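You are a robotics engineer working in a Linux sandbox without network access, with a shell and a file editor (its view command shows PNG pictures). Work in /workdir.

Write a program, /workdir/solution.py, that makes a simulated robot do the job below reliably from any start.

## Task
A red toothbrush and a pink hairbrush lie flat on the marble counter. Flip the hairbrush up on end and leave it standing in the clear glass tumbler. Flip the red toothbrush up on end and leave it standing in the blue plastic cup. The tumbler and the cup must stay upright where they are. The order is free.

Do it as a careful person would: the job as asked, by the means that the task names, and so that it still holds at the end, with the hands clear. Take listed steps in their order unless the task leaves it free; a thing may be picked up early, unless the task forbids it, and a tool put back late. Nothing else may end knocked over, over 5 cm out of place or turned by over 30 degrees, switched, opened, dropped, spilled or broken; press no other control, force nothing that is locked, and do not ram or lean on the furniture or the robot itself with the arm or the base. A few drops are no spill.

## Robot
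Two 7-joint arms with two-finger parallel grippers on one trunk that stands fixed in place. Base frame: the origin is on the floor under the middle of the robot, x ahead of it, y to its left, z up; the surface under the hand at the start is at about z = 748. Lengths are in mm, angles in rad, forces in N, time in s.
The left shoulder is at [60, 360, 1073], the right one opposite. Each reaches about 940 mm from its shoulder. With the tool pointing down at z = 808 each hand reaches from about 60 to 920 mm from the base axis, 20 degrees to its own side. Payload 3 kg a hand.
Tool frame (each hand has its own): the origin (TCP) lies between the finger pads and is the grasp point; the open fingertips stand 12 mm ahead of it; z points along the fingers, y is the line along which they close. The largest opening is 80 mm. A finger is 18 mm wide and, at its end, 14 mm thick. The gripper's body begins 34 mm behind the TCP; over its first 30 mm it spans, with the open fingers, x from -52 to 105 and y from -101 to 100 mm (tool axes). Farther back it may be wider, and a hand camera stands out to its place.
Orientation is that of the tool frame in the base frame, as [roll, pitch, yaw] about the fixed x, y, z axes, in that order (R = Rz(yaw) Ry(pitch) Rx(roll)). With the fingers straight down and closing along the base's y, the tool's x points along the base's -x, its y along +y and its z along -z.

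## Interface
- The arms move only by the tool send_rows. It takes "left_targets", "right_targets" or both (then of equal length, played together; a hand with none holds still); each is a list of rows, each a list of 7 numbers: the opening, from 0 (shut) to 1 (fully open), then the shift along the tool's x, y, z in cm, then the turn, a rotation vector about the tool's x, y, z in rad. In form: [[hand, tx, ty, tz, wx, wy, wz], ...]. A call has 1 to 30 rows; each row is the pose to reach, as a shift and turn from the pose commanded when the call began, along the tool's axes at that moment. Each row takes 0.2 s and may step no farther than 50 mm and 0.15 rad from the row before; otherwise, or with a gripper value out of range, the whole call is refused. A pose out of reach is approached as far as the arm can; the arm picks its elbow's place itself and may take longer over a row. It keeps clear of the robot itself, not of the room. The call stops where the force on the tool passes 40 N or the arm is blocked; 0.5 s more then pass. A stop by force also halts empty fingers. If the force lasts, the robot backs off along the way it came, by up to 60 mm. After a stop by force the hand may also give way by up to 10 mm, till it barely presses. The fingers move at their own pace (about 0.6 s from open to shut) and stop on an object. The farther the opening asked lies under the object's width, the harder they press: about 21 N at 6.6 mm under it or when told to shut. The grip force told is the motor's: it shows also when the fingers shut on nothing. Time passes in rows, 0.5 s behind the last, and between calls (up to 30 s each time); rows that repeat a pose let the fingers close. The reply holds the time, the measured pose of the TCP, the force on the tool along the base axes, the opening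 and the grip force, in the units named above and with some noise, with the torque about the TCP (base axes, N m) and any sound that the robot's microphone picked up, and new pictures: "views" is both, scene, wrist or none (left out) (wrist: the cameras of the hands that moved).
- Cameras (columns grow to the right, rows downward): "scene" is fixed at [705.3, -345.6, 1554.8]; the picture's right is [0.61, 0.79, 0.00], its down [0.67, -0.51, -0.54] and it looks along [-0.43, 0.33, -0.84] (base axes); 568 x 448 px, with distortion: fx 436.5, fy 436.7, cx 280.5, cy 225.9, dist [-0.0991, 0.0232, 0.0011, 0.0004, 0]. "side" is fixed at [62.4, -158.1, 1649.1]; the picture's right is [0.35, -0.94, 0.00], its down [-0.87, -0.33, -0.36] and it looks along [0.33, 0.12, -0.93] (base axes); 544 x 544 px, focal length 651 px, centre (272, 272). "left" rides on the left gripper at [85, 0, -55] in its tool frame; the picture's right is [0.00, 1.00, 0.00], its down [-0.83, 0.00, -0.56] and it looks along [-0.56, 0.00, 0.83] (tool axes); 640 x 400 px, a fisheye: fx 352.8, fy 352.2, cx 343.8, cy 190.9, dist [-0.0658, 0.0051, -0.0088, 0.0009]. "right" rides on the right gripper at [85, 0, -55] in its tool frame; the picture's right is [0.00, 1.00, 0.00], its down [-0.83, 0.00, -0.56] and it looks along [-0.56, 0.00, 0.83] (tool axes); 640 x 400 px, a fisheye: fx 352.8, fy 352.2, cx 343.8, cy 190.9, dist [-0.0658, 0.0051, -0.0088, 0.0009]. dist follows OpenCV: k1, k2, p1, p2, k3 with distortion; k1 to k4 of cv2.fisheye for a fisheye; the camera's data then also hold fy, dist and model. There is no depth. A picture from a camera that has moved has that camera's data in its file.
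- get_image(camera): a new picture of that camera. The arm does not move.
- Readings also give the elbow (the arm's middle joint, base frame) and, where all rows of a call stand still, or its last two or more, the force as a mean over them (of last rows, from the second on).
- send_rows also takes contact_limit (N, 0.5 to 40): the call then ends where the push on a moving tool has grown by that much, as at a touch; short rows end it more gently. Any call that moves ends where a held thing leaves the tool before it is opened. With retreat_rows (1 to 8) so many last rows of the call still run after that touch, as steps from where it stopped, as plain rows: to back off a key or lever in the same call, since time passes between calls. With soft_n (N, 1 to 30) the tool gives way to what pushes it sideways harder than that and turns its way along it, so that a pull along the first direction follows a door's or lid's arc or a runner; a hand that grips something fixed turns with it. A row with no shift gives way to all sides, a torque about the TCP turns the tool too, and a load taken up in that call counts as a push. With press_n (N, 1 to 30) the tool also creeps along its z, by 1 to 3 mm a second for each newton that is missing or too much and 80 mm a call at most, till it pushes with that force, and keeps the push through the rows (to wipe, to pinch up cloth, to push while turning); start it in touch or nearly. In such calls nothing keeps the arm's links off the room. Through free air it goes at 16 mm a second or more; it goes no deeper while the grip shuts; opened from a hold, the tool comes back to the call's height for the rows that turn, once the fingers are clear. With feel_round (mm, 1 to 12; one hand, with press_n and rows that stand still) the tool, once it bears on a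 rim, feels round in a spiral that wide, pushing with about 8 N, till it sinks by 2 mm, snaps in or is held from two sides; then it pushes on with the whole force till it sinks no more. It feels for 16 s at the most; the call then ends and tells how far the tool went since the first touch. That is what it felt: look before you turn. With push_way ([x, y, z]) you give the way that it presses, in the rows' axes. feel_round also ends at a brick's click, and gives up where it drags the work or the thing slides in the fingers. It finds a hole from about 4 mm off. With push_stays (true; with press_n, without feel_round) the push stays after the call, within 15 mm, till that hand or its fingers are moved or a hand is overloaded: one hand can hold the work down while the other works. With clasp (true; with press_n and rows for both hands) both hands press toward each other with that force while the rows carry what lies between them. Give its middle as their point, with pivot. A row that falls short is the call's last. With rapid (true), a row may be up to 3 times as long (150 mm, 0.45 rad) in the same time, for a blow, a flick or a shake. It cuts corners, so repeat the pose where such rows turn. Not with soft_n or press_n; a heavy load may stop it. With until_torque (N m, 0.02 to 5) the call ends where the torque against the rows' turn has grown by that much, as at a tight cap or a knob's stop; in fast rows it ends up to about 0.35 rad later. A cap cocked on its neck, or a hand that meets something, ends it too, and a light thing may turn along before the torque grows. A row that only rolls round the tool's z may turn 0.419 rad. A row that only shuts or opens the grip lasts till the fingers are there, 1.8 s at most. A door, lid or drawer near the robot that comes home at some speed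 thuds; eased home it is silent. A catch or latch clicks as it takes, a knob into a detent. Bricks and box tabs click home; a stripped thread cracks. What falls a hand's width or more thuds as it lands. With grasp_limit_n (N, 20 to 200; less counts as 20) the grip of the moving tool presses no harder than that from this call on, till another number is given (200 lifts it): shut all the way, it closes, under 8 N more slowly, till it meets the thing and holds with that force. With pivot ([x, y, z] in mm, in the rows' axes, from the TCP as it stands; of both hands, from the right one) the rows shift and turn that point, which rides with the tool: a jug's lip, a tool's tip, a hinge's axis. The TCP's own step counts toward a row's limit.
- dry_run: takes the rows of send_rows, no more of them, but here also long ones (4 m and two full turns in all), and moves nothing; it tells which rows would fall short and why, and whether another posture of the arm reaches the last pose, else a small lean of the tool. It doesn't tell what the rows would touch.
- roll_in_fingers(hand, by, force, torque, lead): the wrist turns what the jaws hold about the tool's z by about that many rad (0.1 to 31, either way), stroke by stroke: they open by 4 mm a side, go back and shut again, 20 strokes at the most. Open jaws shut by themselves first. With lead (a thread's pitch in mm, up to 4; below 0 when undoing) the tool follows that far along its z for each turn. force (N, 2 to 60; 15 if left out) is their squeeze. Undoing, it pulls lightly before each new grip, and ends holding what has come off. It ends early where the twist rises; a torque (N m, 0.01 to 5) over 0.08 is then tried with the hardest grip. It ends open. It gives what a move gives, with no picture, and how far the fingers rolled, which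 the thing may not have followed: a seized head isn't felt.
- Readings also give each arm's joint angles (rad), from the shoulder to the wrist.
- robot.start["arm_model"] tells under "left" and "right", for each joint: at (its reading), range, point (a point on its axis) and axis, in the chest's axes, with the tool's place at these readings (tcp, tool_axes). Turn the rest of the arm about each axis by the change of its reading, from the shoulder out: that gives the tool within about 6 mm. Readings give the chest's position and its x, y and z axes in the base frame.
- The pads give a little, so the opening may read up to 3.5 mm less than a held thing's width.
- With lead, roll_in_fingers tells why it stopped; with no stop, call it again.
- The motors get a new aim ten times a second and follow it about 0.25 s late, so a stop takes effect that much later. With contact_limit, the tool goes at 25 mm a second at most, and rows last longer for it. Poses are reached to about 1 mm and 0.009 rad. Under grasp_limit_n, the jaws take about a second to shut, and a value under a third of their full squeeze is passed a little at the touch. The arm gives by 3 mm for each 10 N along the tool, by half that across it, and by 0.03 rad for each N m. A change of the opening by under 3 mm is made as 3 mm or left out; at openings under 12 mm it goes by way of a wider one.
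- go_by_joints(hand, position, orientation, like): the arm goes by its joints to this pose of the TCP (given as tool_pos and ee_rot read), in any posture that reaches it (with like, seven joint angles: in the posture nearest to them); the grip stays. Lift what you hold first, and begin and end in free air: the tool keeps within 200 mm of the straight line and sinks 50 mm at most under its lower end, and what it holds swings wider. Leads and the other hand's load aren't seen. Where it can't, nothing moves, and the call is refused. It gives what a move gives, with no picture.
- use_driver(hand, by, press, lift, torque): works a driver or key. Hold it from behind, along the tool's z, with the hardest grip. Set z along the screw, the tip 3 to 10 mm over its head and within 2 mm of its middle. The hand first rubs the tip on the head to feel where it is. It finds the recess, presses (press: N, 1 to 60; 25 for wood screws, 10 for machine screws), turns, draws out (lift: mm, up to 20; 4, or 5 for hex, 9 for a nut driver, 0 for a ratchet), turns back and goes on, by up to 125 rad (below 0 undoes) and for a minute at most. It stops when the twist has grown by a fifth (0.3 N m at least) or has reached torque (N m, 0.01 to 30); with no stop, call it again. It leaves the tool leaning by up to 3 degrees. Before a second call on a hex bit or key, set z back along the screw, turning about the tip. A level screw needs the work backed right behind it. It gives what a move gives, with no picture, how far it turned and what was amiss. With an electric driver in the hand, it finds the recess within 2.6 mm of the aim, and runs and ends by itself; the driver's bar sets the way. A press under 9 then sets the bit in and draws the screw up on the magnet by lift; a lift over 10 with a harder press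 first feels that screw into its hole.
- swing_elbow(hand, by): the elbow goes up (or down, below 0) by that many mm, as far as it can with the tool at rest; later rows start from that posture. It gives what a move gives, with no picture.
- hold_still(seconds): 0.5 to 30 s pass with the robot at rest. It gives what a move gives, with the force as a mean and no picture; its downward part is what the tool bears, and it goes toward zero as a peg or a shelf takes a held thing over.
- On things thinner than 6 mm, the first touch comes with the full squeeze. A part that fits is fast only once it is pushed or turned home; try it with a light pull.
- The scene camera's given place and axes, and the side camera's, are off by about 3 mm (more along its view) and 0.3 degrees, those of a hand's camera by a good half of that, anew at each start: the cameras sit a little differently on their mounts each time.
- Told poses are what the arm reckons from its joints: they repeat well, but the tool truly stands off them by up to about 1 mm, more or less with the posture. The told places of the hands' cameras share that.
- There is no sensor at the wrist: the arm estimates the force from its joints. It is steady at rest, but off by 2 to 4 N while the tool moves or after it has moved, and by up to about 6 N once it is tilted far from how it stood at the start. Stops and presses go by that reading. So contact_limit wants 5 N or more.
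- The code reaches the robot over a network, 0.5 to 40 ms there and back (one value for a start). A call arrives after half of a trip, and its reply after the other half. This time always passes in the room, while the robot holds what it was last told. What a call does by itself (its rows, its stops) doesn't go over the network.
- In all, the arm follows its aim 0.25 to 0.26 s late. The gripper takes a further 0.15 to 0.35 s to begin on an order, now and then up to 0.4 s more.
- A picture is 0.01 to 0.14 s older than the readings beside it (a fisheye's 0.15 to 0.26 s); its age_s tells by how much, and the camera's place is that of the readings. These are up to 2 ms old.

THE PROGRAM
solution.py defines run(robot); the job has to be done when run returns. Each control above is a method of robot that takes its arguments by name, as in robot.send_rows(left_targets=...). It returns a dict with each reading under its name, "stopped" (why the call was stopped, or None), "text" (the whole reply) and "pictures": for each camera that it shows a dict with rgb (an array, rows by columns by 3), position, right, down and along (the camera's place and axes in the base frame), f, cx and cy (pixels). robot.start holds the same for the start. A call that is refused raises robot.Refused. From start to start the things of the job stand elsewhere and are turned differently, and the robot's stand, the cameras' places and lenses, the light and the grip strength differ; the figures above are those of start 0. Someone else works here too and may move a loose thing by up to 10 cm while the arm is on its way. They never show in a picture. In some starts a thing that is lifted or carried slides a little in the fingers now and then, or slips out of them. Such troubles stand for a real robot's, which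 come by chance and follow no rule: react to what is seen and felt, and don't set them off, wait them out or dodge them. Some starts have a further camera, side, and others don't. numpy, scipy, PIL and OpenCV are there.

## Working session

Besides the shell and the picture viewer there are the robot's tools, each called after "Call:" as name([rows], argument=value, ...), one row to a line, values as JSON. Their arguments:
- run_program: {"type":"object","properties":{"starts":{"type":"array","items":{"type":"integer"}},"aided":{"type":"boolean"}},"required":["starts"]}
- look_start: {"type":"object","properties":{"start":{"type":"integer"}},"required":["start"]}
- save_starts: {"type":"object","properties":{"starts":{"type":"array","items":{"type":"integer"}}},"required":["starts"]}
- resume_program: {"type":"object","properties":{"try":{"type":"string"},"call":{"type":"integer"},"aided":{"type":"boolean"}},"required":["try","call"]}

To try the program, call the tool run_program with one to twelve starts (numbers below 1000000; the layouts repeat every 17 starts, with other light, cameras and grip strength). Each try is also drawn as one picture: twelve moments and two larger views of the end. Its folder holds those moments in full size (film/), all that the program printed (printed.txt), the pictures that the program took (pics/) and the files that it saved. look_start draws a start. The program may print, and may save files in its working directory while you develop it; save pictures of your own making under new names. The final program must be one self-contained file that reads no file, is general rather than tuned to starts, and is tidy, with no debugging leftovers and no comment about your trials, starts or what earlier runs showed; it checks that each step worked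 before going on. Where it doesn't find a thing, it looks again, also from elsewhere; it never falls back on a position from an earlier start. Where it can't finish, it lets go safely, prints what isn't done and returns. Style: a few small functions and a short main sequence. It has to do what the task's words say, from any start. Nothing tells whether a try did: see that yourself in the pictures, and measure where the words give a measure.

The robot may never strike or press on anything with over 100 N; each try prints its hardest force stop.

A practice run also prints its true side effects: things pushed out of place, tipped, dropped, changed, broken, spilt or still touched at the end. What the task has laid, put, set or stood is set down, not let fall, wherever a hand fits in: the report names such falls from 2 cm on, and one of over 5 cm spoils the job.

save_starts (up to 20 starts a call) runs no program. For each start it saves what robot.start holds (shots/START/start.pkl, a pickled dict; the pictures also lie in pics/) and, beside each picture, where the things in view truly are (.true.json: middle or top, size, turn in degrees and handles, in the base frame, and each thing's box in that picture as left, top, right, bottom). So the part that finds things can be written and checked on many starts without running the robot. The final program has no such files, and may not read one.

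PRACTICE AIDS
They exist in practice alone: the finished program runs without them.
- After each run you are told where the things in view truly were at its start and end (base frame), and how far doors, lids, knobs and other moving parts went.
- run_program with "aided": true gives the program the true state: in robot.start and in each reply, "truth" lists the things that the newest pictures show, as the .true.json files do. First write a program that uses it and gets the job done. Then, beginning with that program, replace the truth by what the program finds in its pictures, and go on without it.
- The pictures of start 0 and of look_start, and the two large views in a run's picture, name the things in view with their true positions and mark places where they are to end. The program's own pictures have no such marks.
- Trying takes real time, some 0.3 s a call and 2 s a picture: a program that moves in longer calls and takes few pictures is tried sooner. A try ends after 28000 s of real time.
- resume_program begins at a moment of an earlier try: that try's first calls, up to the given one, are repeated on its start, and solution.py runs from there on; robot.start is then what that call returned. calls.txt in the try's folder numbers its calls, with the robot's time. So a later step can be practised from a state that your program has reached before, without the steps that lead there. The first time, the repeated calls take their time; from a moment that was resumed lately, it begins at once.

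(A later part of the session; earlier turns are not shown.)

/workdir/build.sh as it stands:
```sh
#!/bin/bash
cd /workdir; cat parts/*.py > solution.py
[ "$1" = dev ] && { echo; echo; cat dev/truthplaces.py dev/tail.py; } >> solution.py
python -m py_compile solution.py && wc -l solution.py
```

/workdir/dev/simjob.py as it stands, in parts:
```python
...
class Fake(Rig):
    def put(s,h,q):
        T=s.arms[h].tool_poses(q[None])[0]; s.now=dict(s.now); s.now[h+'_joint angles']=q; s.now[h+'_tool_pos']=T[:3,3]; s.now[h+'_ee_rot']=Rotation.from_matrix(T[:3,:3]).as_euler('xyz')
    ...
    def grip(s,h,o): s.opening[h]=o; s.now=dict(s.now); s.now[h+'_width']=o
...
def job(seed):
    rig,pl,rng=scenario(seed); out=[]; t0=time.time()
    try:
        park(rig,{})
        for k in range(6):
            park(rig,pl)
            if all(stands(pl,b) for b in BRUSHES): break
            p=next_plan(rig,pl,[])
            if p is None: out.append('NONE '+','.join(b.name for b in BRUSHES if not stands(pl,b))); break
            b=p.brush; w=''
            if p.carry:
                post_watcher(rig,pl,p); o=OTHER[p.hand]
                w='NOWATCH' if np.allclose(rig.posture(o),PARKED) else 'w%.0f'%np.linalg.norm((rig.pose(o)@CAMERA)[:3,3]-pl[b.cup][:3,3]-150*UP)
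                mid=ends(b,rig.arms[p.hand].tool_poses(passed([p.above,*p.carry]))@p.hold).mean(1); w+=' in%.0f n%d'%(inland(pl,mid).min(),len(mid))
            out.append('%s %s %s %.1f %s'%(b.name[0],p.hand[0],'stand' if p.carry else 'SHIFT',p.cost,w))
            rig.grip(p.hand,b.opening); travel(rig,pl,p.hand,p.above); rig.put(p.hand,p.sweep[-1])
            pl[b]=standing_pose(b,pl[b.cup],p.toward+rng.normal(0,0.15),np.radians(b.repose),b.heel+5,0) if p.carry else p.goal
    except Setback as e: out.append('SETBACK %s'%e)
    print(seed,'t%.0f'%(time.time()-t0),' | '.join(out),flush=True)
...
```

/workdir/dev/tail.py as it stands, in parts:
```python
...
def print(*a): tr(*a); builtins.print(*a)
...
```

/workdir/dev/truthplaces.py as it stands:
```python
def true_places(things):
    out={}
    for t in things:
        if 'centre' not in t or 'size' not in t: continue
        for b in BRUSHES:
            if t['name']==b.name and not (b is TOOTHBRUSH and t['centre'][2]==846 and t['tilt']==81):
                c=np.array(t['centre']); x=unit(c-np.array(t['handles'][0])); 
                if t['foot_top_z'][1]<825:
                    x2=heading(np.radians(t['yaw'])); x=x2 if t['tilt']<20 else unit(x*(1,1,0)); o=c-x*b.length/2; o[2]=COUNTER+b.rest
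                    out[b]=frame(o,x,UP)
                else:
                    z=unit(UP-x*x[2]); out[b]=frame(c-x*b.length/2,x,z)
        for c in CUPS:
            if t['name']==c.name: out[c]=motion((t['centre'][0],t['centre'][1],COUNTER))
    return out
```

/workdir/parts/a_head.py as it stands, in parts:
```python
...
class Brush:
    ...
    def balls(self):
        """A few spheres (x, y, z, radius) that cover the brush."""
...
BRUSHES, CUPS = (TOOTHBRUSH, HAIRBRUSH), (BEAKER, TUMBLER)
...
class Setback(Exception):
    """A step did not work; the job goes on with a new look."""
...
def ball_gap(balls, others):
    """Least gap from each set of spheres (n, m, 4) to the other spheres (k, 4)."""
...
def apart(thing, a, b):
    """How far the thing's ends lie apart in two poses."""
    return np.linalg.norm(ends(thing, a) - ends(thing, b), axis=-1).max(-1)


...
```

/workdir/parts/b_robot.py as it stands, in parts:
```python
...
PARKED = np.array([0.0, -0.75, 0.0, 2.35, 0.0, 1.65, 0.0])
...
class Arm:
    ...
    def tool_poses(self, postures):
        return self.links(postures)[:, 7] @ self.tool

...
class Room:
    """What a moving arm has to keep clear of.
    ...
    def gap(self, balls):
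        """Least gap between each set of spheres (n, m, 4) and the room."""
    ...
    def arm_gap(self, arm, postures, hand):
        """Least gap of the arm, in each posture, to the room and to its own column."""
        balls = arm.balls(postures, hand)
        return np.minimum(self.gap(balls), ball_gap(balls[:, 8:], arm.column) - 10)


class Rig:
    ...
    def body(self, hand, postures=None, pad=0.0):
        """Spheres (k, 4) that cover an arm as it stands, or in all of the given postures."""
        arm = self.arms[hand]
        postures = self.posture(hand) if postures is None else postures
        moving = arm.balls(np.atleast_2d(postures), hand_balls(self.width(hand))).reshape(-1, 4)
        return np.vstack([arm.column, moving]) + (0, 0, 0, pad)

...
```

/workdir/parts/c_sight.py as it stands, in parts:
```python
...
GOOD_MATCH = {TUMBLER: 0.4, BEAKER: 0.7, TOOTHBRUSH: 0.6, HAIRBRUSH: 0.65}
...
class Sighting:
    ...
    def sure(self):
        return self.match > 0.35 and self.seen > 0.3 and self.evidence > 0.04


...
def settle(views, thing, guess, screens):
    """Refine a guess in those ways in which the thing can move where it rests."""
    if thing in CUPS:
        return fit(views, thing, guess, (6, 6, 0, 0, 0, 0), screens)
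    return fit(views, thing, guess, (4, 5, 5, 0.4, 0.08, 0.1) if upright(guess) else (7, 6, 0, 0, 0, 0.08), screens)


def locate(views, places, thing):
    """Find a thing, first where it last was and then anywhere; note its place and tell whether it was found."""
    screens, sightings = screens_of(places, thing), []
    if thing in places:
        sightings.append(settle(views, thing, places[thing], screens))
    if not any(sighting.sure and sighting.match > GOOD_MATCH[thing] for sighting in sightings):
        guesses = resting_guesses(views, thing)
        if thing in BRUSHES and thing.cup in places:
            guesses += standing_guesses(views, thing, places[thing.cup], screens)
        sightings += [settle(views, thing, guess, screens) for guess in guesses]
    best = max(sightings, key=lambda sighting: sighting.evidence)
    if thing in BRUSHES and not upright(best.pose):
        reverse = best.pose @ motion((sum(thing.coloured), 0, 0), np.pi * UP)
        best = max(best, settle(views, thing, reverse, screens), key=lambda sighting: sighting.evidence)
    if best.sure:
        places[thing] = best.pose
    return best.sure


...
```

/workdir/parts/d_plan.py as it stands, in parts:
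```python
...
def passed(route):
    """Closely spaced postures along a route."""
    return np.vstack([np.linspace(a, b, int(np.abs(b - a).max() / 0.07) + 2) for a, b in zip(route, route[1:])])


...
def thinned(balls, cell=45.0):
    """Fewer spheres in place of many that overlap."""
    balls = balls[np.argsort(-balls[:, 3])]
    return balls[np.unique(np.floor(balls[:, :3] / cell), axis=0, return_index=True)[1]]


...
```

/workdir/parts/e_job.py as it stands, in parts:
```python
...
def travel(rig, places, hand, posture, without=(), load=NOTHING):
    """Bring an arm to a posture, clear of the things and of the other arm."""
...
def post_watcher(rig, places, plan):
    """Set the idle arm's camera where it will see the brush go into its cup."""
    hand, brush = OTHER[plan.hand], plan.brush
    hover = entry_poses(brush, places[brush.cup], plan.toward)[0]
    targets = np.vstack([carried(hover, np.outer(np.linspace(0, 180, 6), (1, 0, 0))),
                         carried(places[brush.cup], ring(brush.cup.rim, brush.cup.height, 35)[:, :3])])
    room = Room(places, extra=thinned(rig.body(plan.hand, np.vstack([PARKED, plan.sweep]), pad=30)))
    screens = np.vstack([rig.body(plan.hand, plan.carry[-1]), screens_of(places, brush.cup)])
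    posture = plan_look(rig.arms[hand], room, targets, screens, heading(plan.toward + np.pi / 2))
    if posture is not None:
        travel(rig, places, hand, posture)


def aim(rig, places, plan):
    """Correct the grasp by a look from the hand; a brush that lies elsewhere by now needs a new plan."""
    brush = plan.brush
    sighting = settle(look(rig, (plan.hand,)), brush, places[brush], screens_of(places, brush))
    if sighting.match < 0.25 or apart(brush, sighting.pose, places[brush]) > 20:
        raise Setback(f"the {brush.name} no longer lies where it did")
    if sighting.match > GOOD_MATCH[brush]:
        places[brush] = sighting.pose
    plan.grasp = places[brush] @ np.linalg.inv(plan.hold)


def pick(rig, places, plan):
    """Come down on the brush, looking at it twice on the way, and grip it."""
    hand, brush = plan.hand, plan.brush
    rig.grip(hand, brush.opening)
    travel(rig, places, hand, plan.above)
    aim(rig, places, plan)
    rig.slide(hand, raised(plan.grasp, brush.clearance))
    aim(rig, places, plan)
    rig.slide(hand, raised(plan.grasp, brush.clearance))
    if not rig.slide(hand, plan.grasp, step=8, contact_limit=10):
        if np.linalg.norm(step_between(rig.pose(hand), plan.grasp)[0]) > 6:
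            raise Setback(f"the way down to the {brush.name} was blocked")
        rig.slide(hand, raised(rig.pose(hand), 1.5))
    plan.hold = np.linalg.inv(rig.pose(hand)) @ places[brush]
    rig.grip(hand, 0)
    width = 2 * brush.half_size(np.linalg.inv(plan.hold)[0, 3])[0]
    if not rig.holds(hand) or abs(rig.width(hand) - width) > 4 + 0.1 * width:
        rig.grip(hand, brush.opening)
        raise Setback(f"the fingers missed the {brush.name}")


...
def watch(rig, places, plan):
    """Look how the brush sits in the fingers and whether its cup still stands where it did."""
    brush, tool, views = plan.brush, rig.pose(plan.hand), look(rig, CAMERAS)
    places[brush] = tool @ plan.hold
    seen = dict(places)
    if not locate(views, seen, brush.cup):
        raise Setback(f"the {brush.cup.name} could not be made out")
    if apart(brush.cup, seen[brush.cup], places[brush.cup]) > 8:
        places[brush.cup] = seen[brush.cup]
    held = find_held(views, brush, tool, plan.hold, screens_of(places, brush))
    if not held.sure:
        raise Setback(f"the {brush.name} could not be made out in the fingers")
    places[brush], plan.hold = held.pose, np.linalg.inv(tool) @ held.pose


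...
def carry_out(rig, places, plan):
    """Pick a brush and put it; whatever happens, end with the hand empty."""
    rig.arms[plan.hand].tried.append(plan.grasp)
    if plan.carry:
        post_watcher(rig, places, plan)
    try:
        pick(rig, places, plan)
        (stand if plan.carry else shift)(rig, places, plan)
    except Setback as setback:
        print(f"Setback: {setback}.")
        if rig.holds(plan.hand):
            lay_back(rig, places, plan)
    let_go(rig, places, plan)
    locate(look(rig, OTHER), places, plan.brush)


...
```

```bash
cd /workdir && export OMP_NUM_THREADS=1 OPENBLAS_NUM_THREADS=1 && python - <<'E'
s=open('/workdir/parts/c_sight.py').read()
s=s.replace('''        sightings.append(settle(views, thing, places[thing], screens))
    if not any''','''        sightings.append(settle(views, thing, places[thing], screens))
        shows = sightings[0].match > 0.43 * GOOD_MATCH[thing]
        if thing in CUPS and shows and apart(thing, sightings[0].pose, places[thing]) < 7:
            return True
    if not any''')
s=s.replace("self.match > 0.35 and","self.match > 0.3 and")
open('/workdir/parts/c_sight.py','w').write(s)
s=open('/workdir/parts/e_job.py').read()
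s=s.replace('''    seen = dict(places)
    if not locate(views, seen, brush.cup):
        raise Setback(f"the {brush.cup.name} could not be made out")
    if apart(brush.cup, seen[brush.cup], places[brush.cup]) > 8:
        places[brush.cup] = seen[brush.cup]
''','''    if not locate(views, places, brush.cup):
        raise Setback(f"the {brush.cup.name} could not be made out")
''')
s=s.replace("if sighting.match < 0.25 or","if sighting.match < 0.2 or")
open('/workdir/parts/e_job.py','w').write(s)
E
(timeout 560 python dev/simjob.py $(seq 0 2 110) > /tmp/s0.txt & timeout 560 python dev/simjob.py $(seq 1 2 110) > /tmp/s1.txt; wait); sort -n /tmp/s0.txt /tmp/s1.txt | cut -c1-190
```

```text
0 t7 h r stand 7.3 w598 in189 n19 | t l SHIFT 5.2  | t l stand 10.9 w609 in77 n31
1 t6 t l stand 9.4 w337 in60 n31 | h r stand 7.1 w331 in119 n19
2 t6 h r stand 7.2 w330 in66 n23 | t r stand 9.3 w456 in103 n21
3 t8 t l stand 9.0 w459 in128 n26 | h r SHIFT 5.1  | h l stand 7.1 w335 in66 n13
4 t7 t l stand 11.1 w336 in31 n40 | h l stand 9.6 w336 in64 n18
5 t6 t r stand 10.1 w335 in151 n25 | h l stand 7.3 w333 in27 n22
6 t6 t r stand 10.7 w605 in164 n28 | h r stand 7.2 w449 in81 n24 | SETBACK no free way was found for the right arm
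7 t11 t l stand 10.1 w456 in48 n34 | h l stand 9.2 w335 in85 n47
8 t3 t l stand 11.5 w610 in34 n42 | h l stand 9.5 w335 in88 n21
9 t5 t l stand 9.6 w457 in57 n23 | h l stand 9.0 w335 in120 n21
10 t7 t l stand 12.3 w455 in72 n20 | h r stand 7.2 w454 in113 n25
11 t9 h r stand 8.3 w452 in66 n55 | t r SHIFT 5.7  | t r stand 8.4 w602 in151 n19
12 t4 t r stand 10.1 w452 in148 n19 | h l stand 8.3 w333 in12 n15
13 t4 t r stand 8.7 w337 in112 n22 | h l stand 7.8 w331 in96 n30
14 t4 t r stand 10.9 w610 in69 n40 | h l stand 7.4 w329 in64 n23
15 t5 t l stand 9.1 w460 in127 n23 | h l stand 7.7 w330 in36 n28
16 t3 t r stand 12.1 w338 in66 n43 | h l stand 7.4 w331 in46 n24
17 t5 t l stand 10.9 w610 in27 n26 | h r stand 8.1 w601 in168 n34
18 t5 t l stand 10.8 w455 in42 n35 | h r stand 7.1 w331 in88 n19
19 t5 t l stand 10.9 w341 in142 n19 | h r stand 7.2 w330 in66 n23
20 t6 t l stand 9.2 w461 in99 n30 | h l stand 7.1 w335 in56 n15
21 t10 t l stand 11.1 w336 in31 n40 | h r stand 8.1 w453 in45 n34 | SETBACK no free way was found for the right arm
22 t6 t r stand 10.1 w335 in151 n25 | h l stand 7.2 w333 in34 n21
23 t8 t l stand 10.3 w608 in151 n17 | h r stand 7.8 w448 in76 n17 | SETBACK no free way was found for the right arm
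24 t6 t l stand 11.3 w611 in86 n30 | h r stand 9.3 w603 in88 n26
25 t6 t l stand 9.4 w335 in33 n35 | h l stand 9.4 w336 in47 n26
26 t3 t l stand 9.8 w459 in43 n17 | h l stand 9.6 w336 in80 n22
27 t9 t r stand 11.2 w601 in122 n24 | h r stand 7.2 w454 in113 n25
28 t9 h l stand 7.8 w329 in44 n33 | t l SHIFT 5.5  | t r stand 8.4 w602 in151 n19
29 t5 t l stand 10.4 w336 in137 n20 | h l stand 8.3 w333 in12 n15
30 t4 t r stand 8.7 w338 in75 n23 | h l stand 7.6 w331 in52 n28
31 t2 t r stand 12.8 w609 in114 n34 | h l stand 7.5 w450 in96 n25
32 t5 t r stand 10.2 w602 in96 n37 | h l stand 7.7 w333 in36 n28
33 t4 t r stand 12.1 w338 in66 n43 | h l stand 7.4 w333 in49 n27
34 t7 h r stand 7.3 w598 in189 n19 | t l SHIFT 5.2  | t l stand 10.9 w462 in77 n36
35 t6 t l stand 9.4 w337 in60 n31 | h r stand 7.1 w331 in119 n19
36 t6 h r stand 7.2 w334 in110 n26 | t l stand 9.2 w340 in78 n15
37 t8 t l stand 9.1 w459 in131 n27 | h r SHIFT 5.1  | h l stand 7.1 w335 in66 n13
38 t5 t l stand 8.9 w461 in200 n24 | h l stand 12.6 w333 in38 n58
39 t6 t l stand 9.9 w455 in103 n31 | h l stand 7.7 w333 in36 n24
40 t6 t r stand 10.7 w605 in164 n28 | h r stand 7.2 w451 in86 n24
41 t8 t r stand 9.4 w335 in149 n28 | h l stand 9.7 w333 in98 n41
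42 t3 t l stand 11.5 w610 in34 n42 | h l stand 7.9 w334 in66 n24
43 t7 t r stand 10.1 w454 in54 n36 | h l stand 8.1 w336 in50 n23
44 t5 t r stand 8.8 w338 in118 n25 | h l stand 10.7 w333 in87 n22
45 t9 h r stand 8.3 w452 in66 n55 | t r SHIFT 5.7  | t r stand 8.4 w602 in151 n19
46 t5 h l stand 9.1 w331 in68 n15 | t r SHIFT 6.9  | t r stand 10.5 w452 in190 n22
47 t4 t r stand 8.5 w337 in112 n22 | h l stand 8.0 w331 in37 n33
48 t4 t l stand 10.9 w341 in80 n35 | h l stand 7.2 w449 in96 n23
49 t3 t r stand 10.7 w452 in95 n33 | h l stand 7.7 w330 in36 n28
50 t4 t r stand 10.5 w454 in112 n21 | h l stand 7.4 w333 in49 n28
51 t6 t l stand 10.2 w340 in118 n34 | h r stand 7.3 w598 in189 n19
52 t6 t r stand 9.8 w338 in30 n31 | h r stand 7.1 w331 in119 n19
53 t6 h r stand 7.1 w331 in66 n21 | t r stand 9.3 w456 in103 n22
54 t6 t l stand 9.6 w459 in100 n27 | h r stand 7.1 w330 in92 n22
55 t3 t l stand 12.4 w338 in125 n25 | h l stand 9.2 w335 in105 n16
56 t5 t l stand 10.7 w610 in122 n26 | h l stand 9.0 w330 in-8 n25
57 t6 t r stand 10.7 w605 in164 n28 | h r stand 7.2 w449 in81 n25 | SETBACK no free way was found for the right arm
58 t5 t l stand 9.1 w462 in61 n34 | h l stand 8.0 w333 in32 n21
59 t5 t l stand 8.9 NOWATCH in97 n29 | h l stand 9.5 w335 in88 n21
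60 t5 t r stand 8.8 w453 in57 n29 | h l stand 8.8 w335 in90 n19
61 t5 t r stand 13.0 w601 in90 n23 | h r stand 7.2 w454 in113 n25
62 t8 h r stand 7.5 w452 in66 n23 | t r SHIFT 5.7  | t r stand 8.4 w602 in151 n19
63 t4 t r stand 10.1 w334 in102 n21 | h l stand 8.6 w336 in65 n18
64 t6 t r stand 9.4 w337 in66 n29 | h l stand 7.8 w331 in96 n30
65 t5 t l stand 10.1 w341 in56 n26 | h l stand 7.3 w329 in61 n23
66 t6 h l stand 7.3 w331 in54 n25 | t r SHIFT 6.2  | t r stand 9.4 w604 in148 n30
67 t3 t r stand 10.4 w335 in64 n28 | h l stand 7.3 w331 in87 n26
68 t7 t r stand 10.1 w333 in76 n17 | h r stand 7.5 w450 in132 n25
69 t6 t l stand 9.4 w337 in60 n31 | h r stand 7.1 w331 in119 n19
70 t5 t l stand 11.1 w341 in183 n19 | h r stand 7.2 w334 in120 n25
71 t5 t r stand 9.7 w457 in50 n39 | h l stand 7.1 w335 in60 n14
72 t4 t l stand 11.4 w459 in105 n22 | h l stand 9.2 w333 in103 n16
73 t6 t r stand 9.2 w335 in146 n27 | h l stand 7.3 w333 in27 n22
74 t5 t l stand 11.5 w609 in153 n24 | h r stand 7.2 w602 in86 n23
75 t10 t l stand 10.0 NOWATCH in48 n33 | h l stand 8.9 w335 in80 n30
76 t2 t l stand 12.2 w609 in46 n27 | h l stand 8.2 w599 in47 n18
77 t5 t l stand 8.7 w460 in45 n18 | h l stand 9.0 w335 in120 n21
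78 t6 t r stand 11.0 w603 in123 n25 | h r stand 8.0 w451 in97 n20
79 t9 h r stand 8.4 w452 in98 n59 | t l SHIFT 5.5  | t r stand 8.7 w452 in121 n25
80 t4 t r stand 12.0 w339 in122 n22 | h l stand 9.4 w330 in29 n17
81 t4 t r stand 9.0 w337 in100 n22 | h l stand 7.6 w597 in51 n24
82 t2 t l stand 12.5 w460 in128 n39 | h l stand 7.4 w449 in53 n23
83 t4 t r stand 12.5 w460 in113 n32 | h l stand 7.9 w331 in34 n24
84 t3 t r stand 12.1 w338 in66 n43 | h l stand 7.4 w331 in46 n24
85 t4 t l stand 12.4 w341 in79 n38 | h r stand 7.1 w597 in107 n21
86 t6 t l stand 9.4 w337 in60 n31 | h r stand 7.1 w331 in133 n20
87 t6 t r stand 10.2 w338 in32 n25 | h r stand 7.2 w334 in96 n24
88 t6 t l stand 9.2 w459 in150 n33 | h r stand 7.2 w331 in76 n19
89 t13 t l stand 11.1 w336 in31 n40 | h r SHIFT 5.6  | h r stand 11.0 w600 in86 n42
90 t5 t l stand 10.0 w340 in55 n32 | h l stand 8.0 w333 in8 n23
91 t6 t r stand 11.1 w451 in190 n29 | h l stand 7.1 w333 in69 n15
92 t7 t l stand 10.1 w456 in48 n34 | h l stand 7.8 w335 in37 n27
93 t6 t l stand 9.3 w454 in81 n39 | h l stand 8.0 w335 in84 n26
94 t7 t r stand 9.6 w452 in89 n38 | h r stand 8.5 w600 in92 n16
95 t7 t l stand 12.3 w458 in41 n38 | h r stand 7.2 w454 in113 n25
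96 t9 h l stand 8.1 w602 in56 n36 | t l SHIFT 6.1  | t r stand 8.7 w452 in107 n26
97 t4 t r stand 9.4 w602 in156 n26 | h l stand 7.9 w333 in7 n18
98 t6 t r stand 8.8 w337 in112 n26 | h l stand 7.7 w448 in36 n23
99 t6 h l stand 7.3 w329 in89 n23 | t l SHIFT 5.3  | t l stand 9.0 w341 in68 n22
100 t4 t r stand 10.4 w608 in143 n29 | h l stand 7.7 w333 in36 n28
101 t3 t r stand 12.1 w338 in66 n43 | h l stand 7.3 w331 in46 n24
102 t8 h r stand 7.5 w599 in145 n26 | t l SHIFT 7.3  | t l stand 11.6 w340 in65 n46
103 t6 t l stand 8.7 w337 in124 n13 | h r stand 7.3 w334 in49 n27
104 t5 t l stand 10.9 w340 in113 n18 | h r stand 7.2 w330 in66 n23
105 t8 t r stand 9.5 w605 in64 n38 | h r SHIFT 5.1  | h l stand 7.1 w335 in66 n13
106 t6 t l stand 10.7 w459 in96 n23 | h l stand 8.6 w335 in109 n20
107 t6 t r stand 8.8 w335 in185 n23 | h l stand 8.0 w333 in27 n26
108 t8 t r stand 10.1 w605 in145 n29 | h l stand 8.2 w336 in94 n31
109 t10 t l stand 10.1 w456 in48 n34 | h l stand 9.3 w333 in131 n26
110 t3 t l stand 11.5 w610 in34 n42 | h l stand 8.5 w334 in77 n27
```

```bash
cd /workdir && export OMP_NUM_THREADS=1 OPENBLAS_NUM_THREADS=1 && cat > dev/t.py <<'E'
__name__='x'
exec(open('/workdir/dev/simjob.py').read())
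_fr=find_route
def find_route(arm,room,start,end,hand,tries=0):
    r=_fr(arm,room,start,end,hand,tries)
    if r is None and tries:
        print('start',start,'tool',arm.tool_poses(start[None])[0][:3].T.ravel(),'limits',room.far_limit,room.right_limit)
        P=passed([start,end]); B=arm.balls(P,hand)
        print('gap',room.arm_gap(arm,P,hand).round()); i=room.arm_gap(arm,P,hand).argmin()
        for j in (0,i):
            g=room.gap(B[j][:,None]); k=g.argmin(); print(j,k,B[j][k],g[k],'col',ball_gap(B[j:j+1,8:],arm.column))
    return r
for s in sys.argv[1:]: job(int(s))
E
python dev/t.py 6 21 23
```

```text
start [ 0.   -0.75  0.    2.35  0.    1.65  0.  ] tool [  -0.99   -0.      0.11   -0.      1.     -0.     -0.11   -0.     -0.99  356.2  -359.99 1216.37] limits 738.0 -526.0
gap [  48.   46.   45.   46.   48.   51.   57.   52.   18.  -15.  -48.  -81. -100.  -87.  -68.  -63.  -39.   -9.    7.   24.   50.   73.]
0 4 [ -95.13 -409.96 1360.46   68.  ] 48.042777740715906 col [183.83]
12 13 [ 512.2    -3.77 1313.67   56.  ] -99.69215411569094 col [289.39]
6 t7 t r stand 10.7 w605 in164 n28 | h r stand 7.2 w449 in81 n24 | SETBACK no free way was found for the right arm
start [ 0.   -0.75  0.    2.35  0.    1.65  0.  ] tool [  -0.99    0.      0.11    0.      1.      0.     -0.11    0.     -0.99  356.22 -359.96 1216.66] limits 738.0 -526.0
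gap [  48.   46.   45.   44.   44.   45.   46.   48.   50.   53.   57.   46.   30.   15.    0.  -14.  -26.  -37.  -46.  -60.  -78.  -99. -113. -103.  -82.  -78.  -77.  -69.  -54.  -58.  -60.  -50.  -33.
  -13.    7.   28.   44.   56.   59.   43.   27.]
0 4 [ -95.14 -410.01 1360.59   68.  ] 47.990311088991405 col [184.02]
22 12 [ 509.4    54.92 1309.68   62.  ] -112.97802076071585 col [323.1]
21 t10 t l stand 11.1 w336 in31 n40 | h r stand 8.1 w453 in45 n34 | SETBACK no free way was found for the right arm
start [ 0.   -0.75  0.    2.35  0.    1.65  0.  ] tool [  -0.99   -0.      0.11   -0.      1.     -0.     -0.11   -0.     -0.99  356.2  -359.99 1216.37] limits 738.0 -526.0
gap [  48.   44.   41.   40.   41.   45.   49.   56.   48.   15.  -18.  -52.  -86. -116. -113. -128. -110.  -72.  -46.  -20.   12.   30.   37.   50.   70.   57.]
0 4 [ -95.13 -409.96 1360.46   68.  ] 48.042777740715906 col [183.83]
15 12 [ 541.64   73.97 1316.36   62.  ] -128.27391446694955 col [349.74]
23 t8 t l stand 10.3 w608 in151 n17 | h r stand 7.8 w448 in76 n17 | SETBACK no free way was found for the right arm
```

```bash
cd /workdir && export OMP_NUM_THREADS=1 OPENBLAS_NUM_THREADS=1 && python - <<'E'
s=open('/workdir/parts/e_job.py').read()
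s=s.replace('''    room = Room(places, extra=thinned(rig.body(plan.hand, np.vstack([PARKED, plan.sweep]), pad=30)))''','''    room = Room(places, extra=thinned(rig.body(plan.hand, plan.sweep, pad=30)))''')
s=s.replace('''    hand, brush = plan.hand, plan.brush
    rig.grip(hand, brush.opening)
    travel(rig, places, hand, plan.above)
    aim(rig, places, plan)''','''    hand, brush = plan.hand, plan.brush
    aim(rig, places, plan)''')
s=s.replace('''    if plan.carry:
        post_watcher(rig, places, plan)
    try:
''','''    rig.grip(plan.hand, plan.brush.opening)
    travel(rig, places, plan.hand, plan.above)
    if plan.carry:
        post_watcher(rig, places, plan)
    try:
''')
open('/workdir/parts/e_job.py','w').write(s)
s=open('/workdir/dev/simjob.py').read()
s=s.replace("""            b=p.brush; w=''
""","""            b=p.brush; w=''; rig.grip(p.hand,b.opening); travel(rig,pl,p.hand,p.above)
""").replace("rig.grip(p.hand,b.opening); travel(rig,pl,p.hand,p.above); rig.put(","rig.put(")
open('/workdir/dev/simjob.py','w').write(s)
E
(timeout 560 python dev/simjob.py $(seq 0 2 110) > /tmp/s0.txt & timeout 560 python dev/simjob.py $(seq 1 2 110) > /tmp/s1.txt; wait); cat /tmp/s0.txt /tmp/s1.txt | grep -E 'NONE|SETB|NOWATCH'; cat /tmp/s0.txt /tmp/s1.txt | grep -oE ' w[0-9]' | sort | uniq -c; ./build.sh dev
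```

```text
59 t6 t l stand 8.9 NOWATCH in97 n29 | h l stand 9.5 w335 in88 n21
    125  w3
     60  w4
      7  w5
     29  w6
1213 solution.py
```

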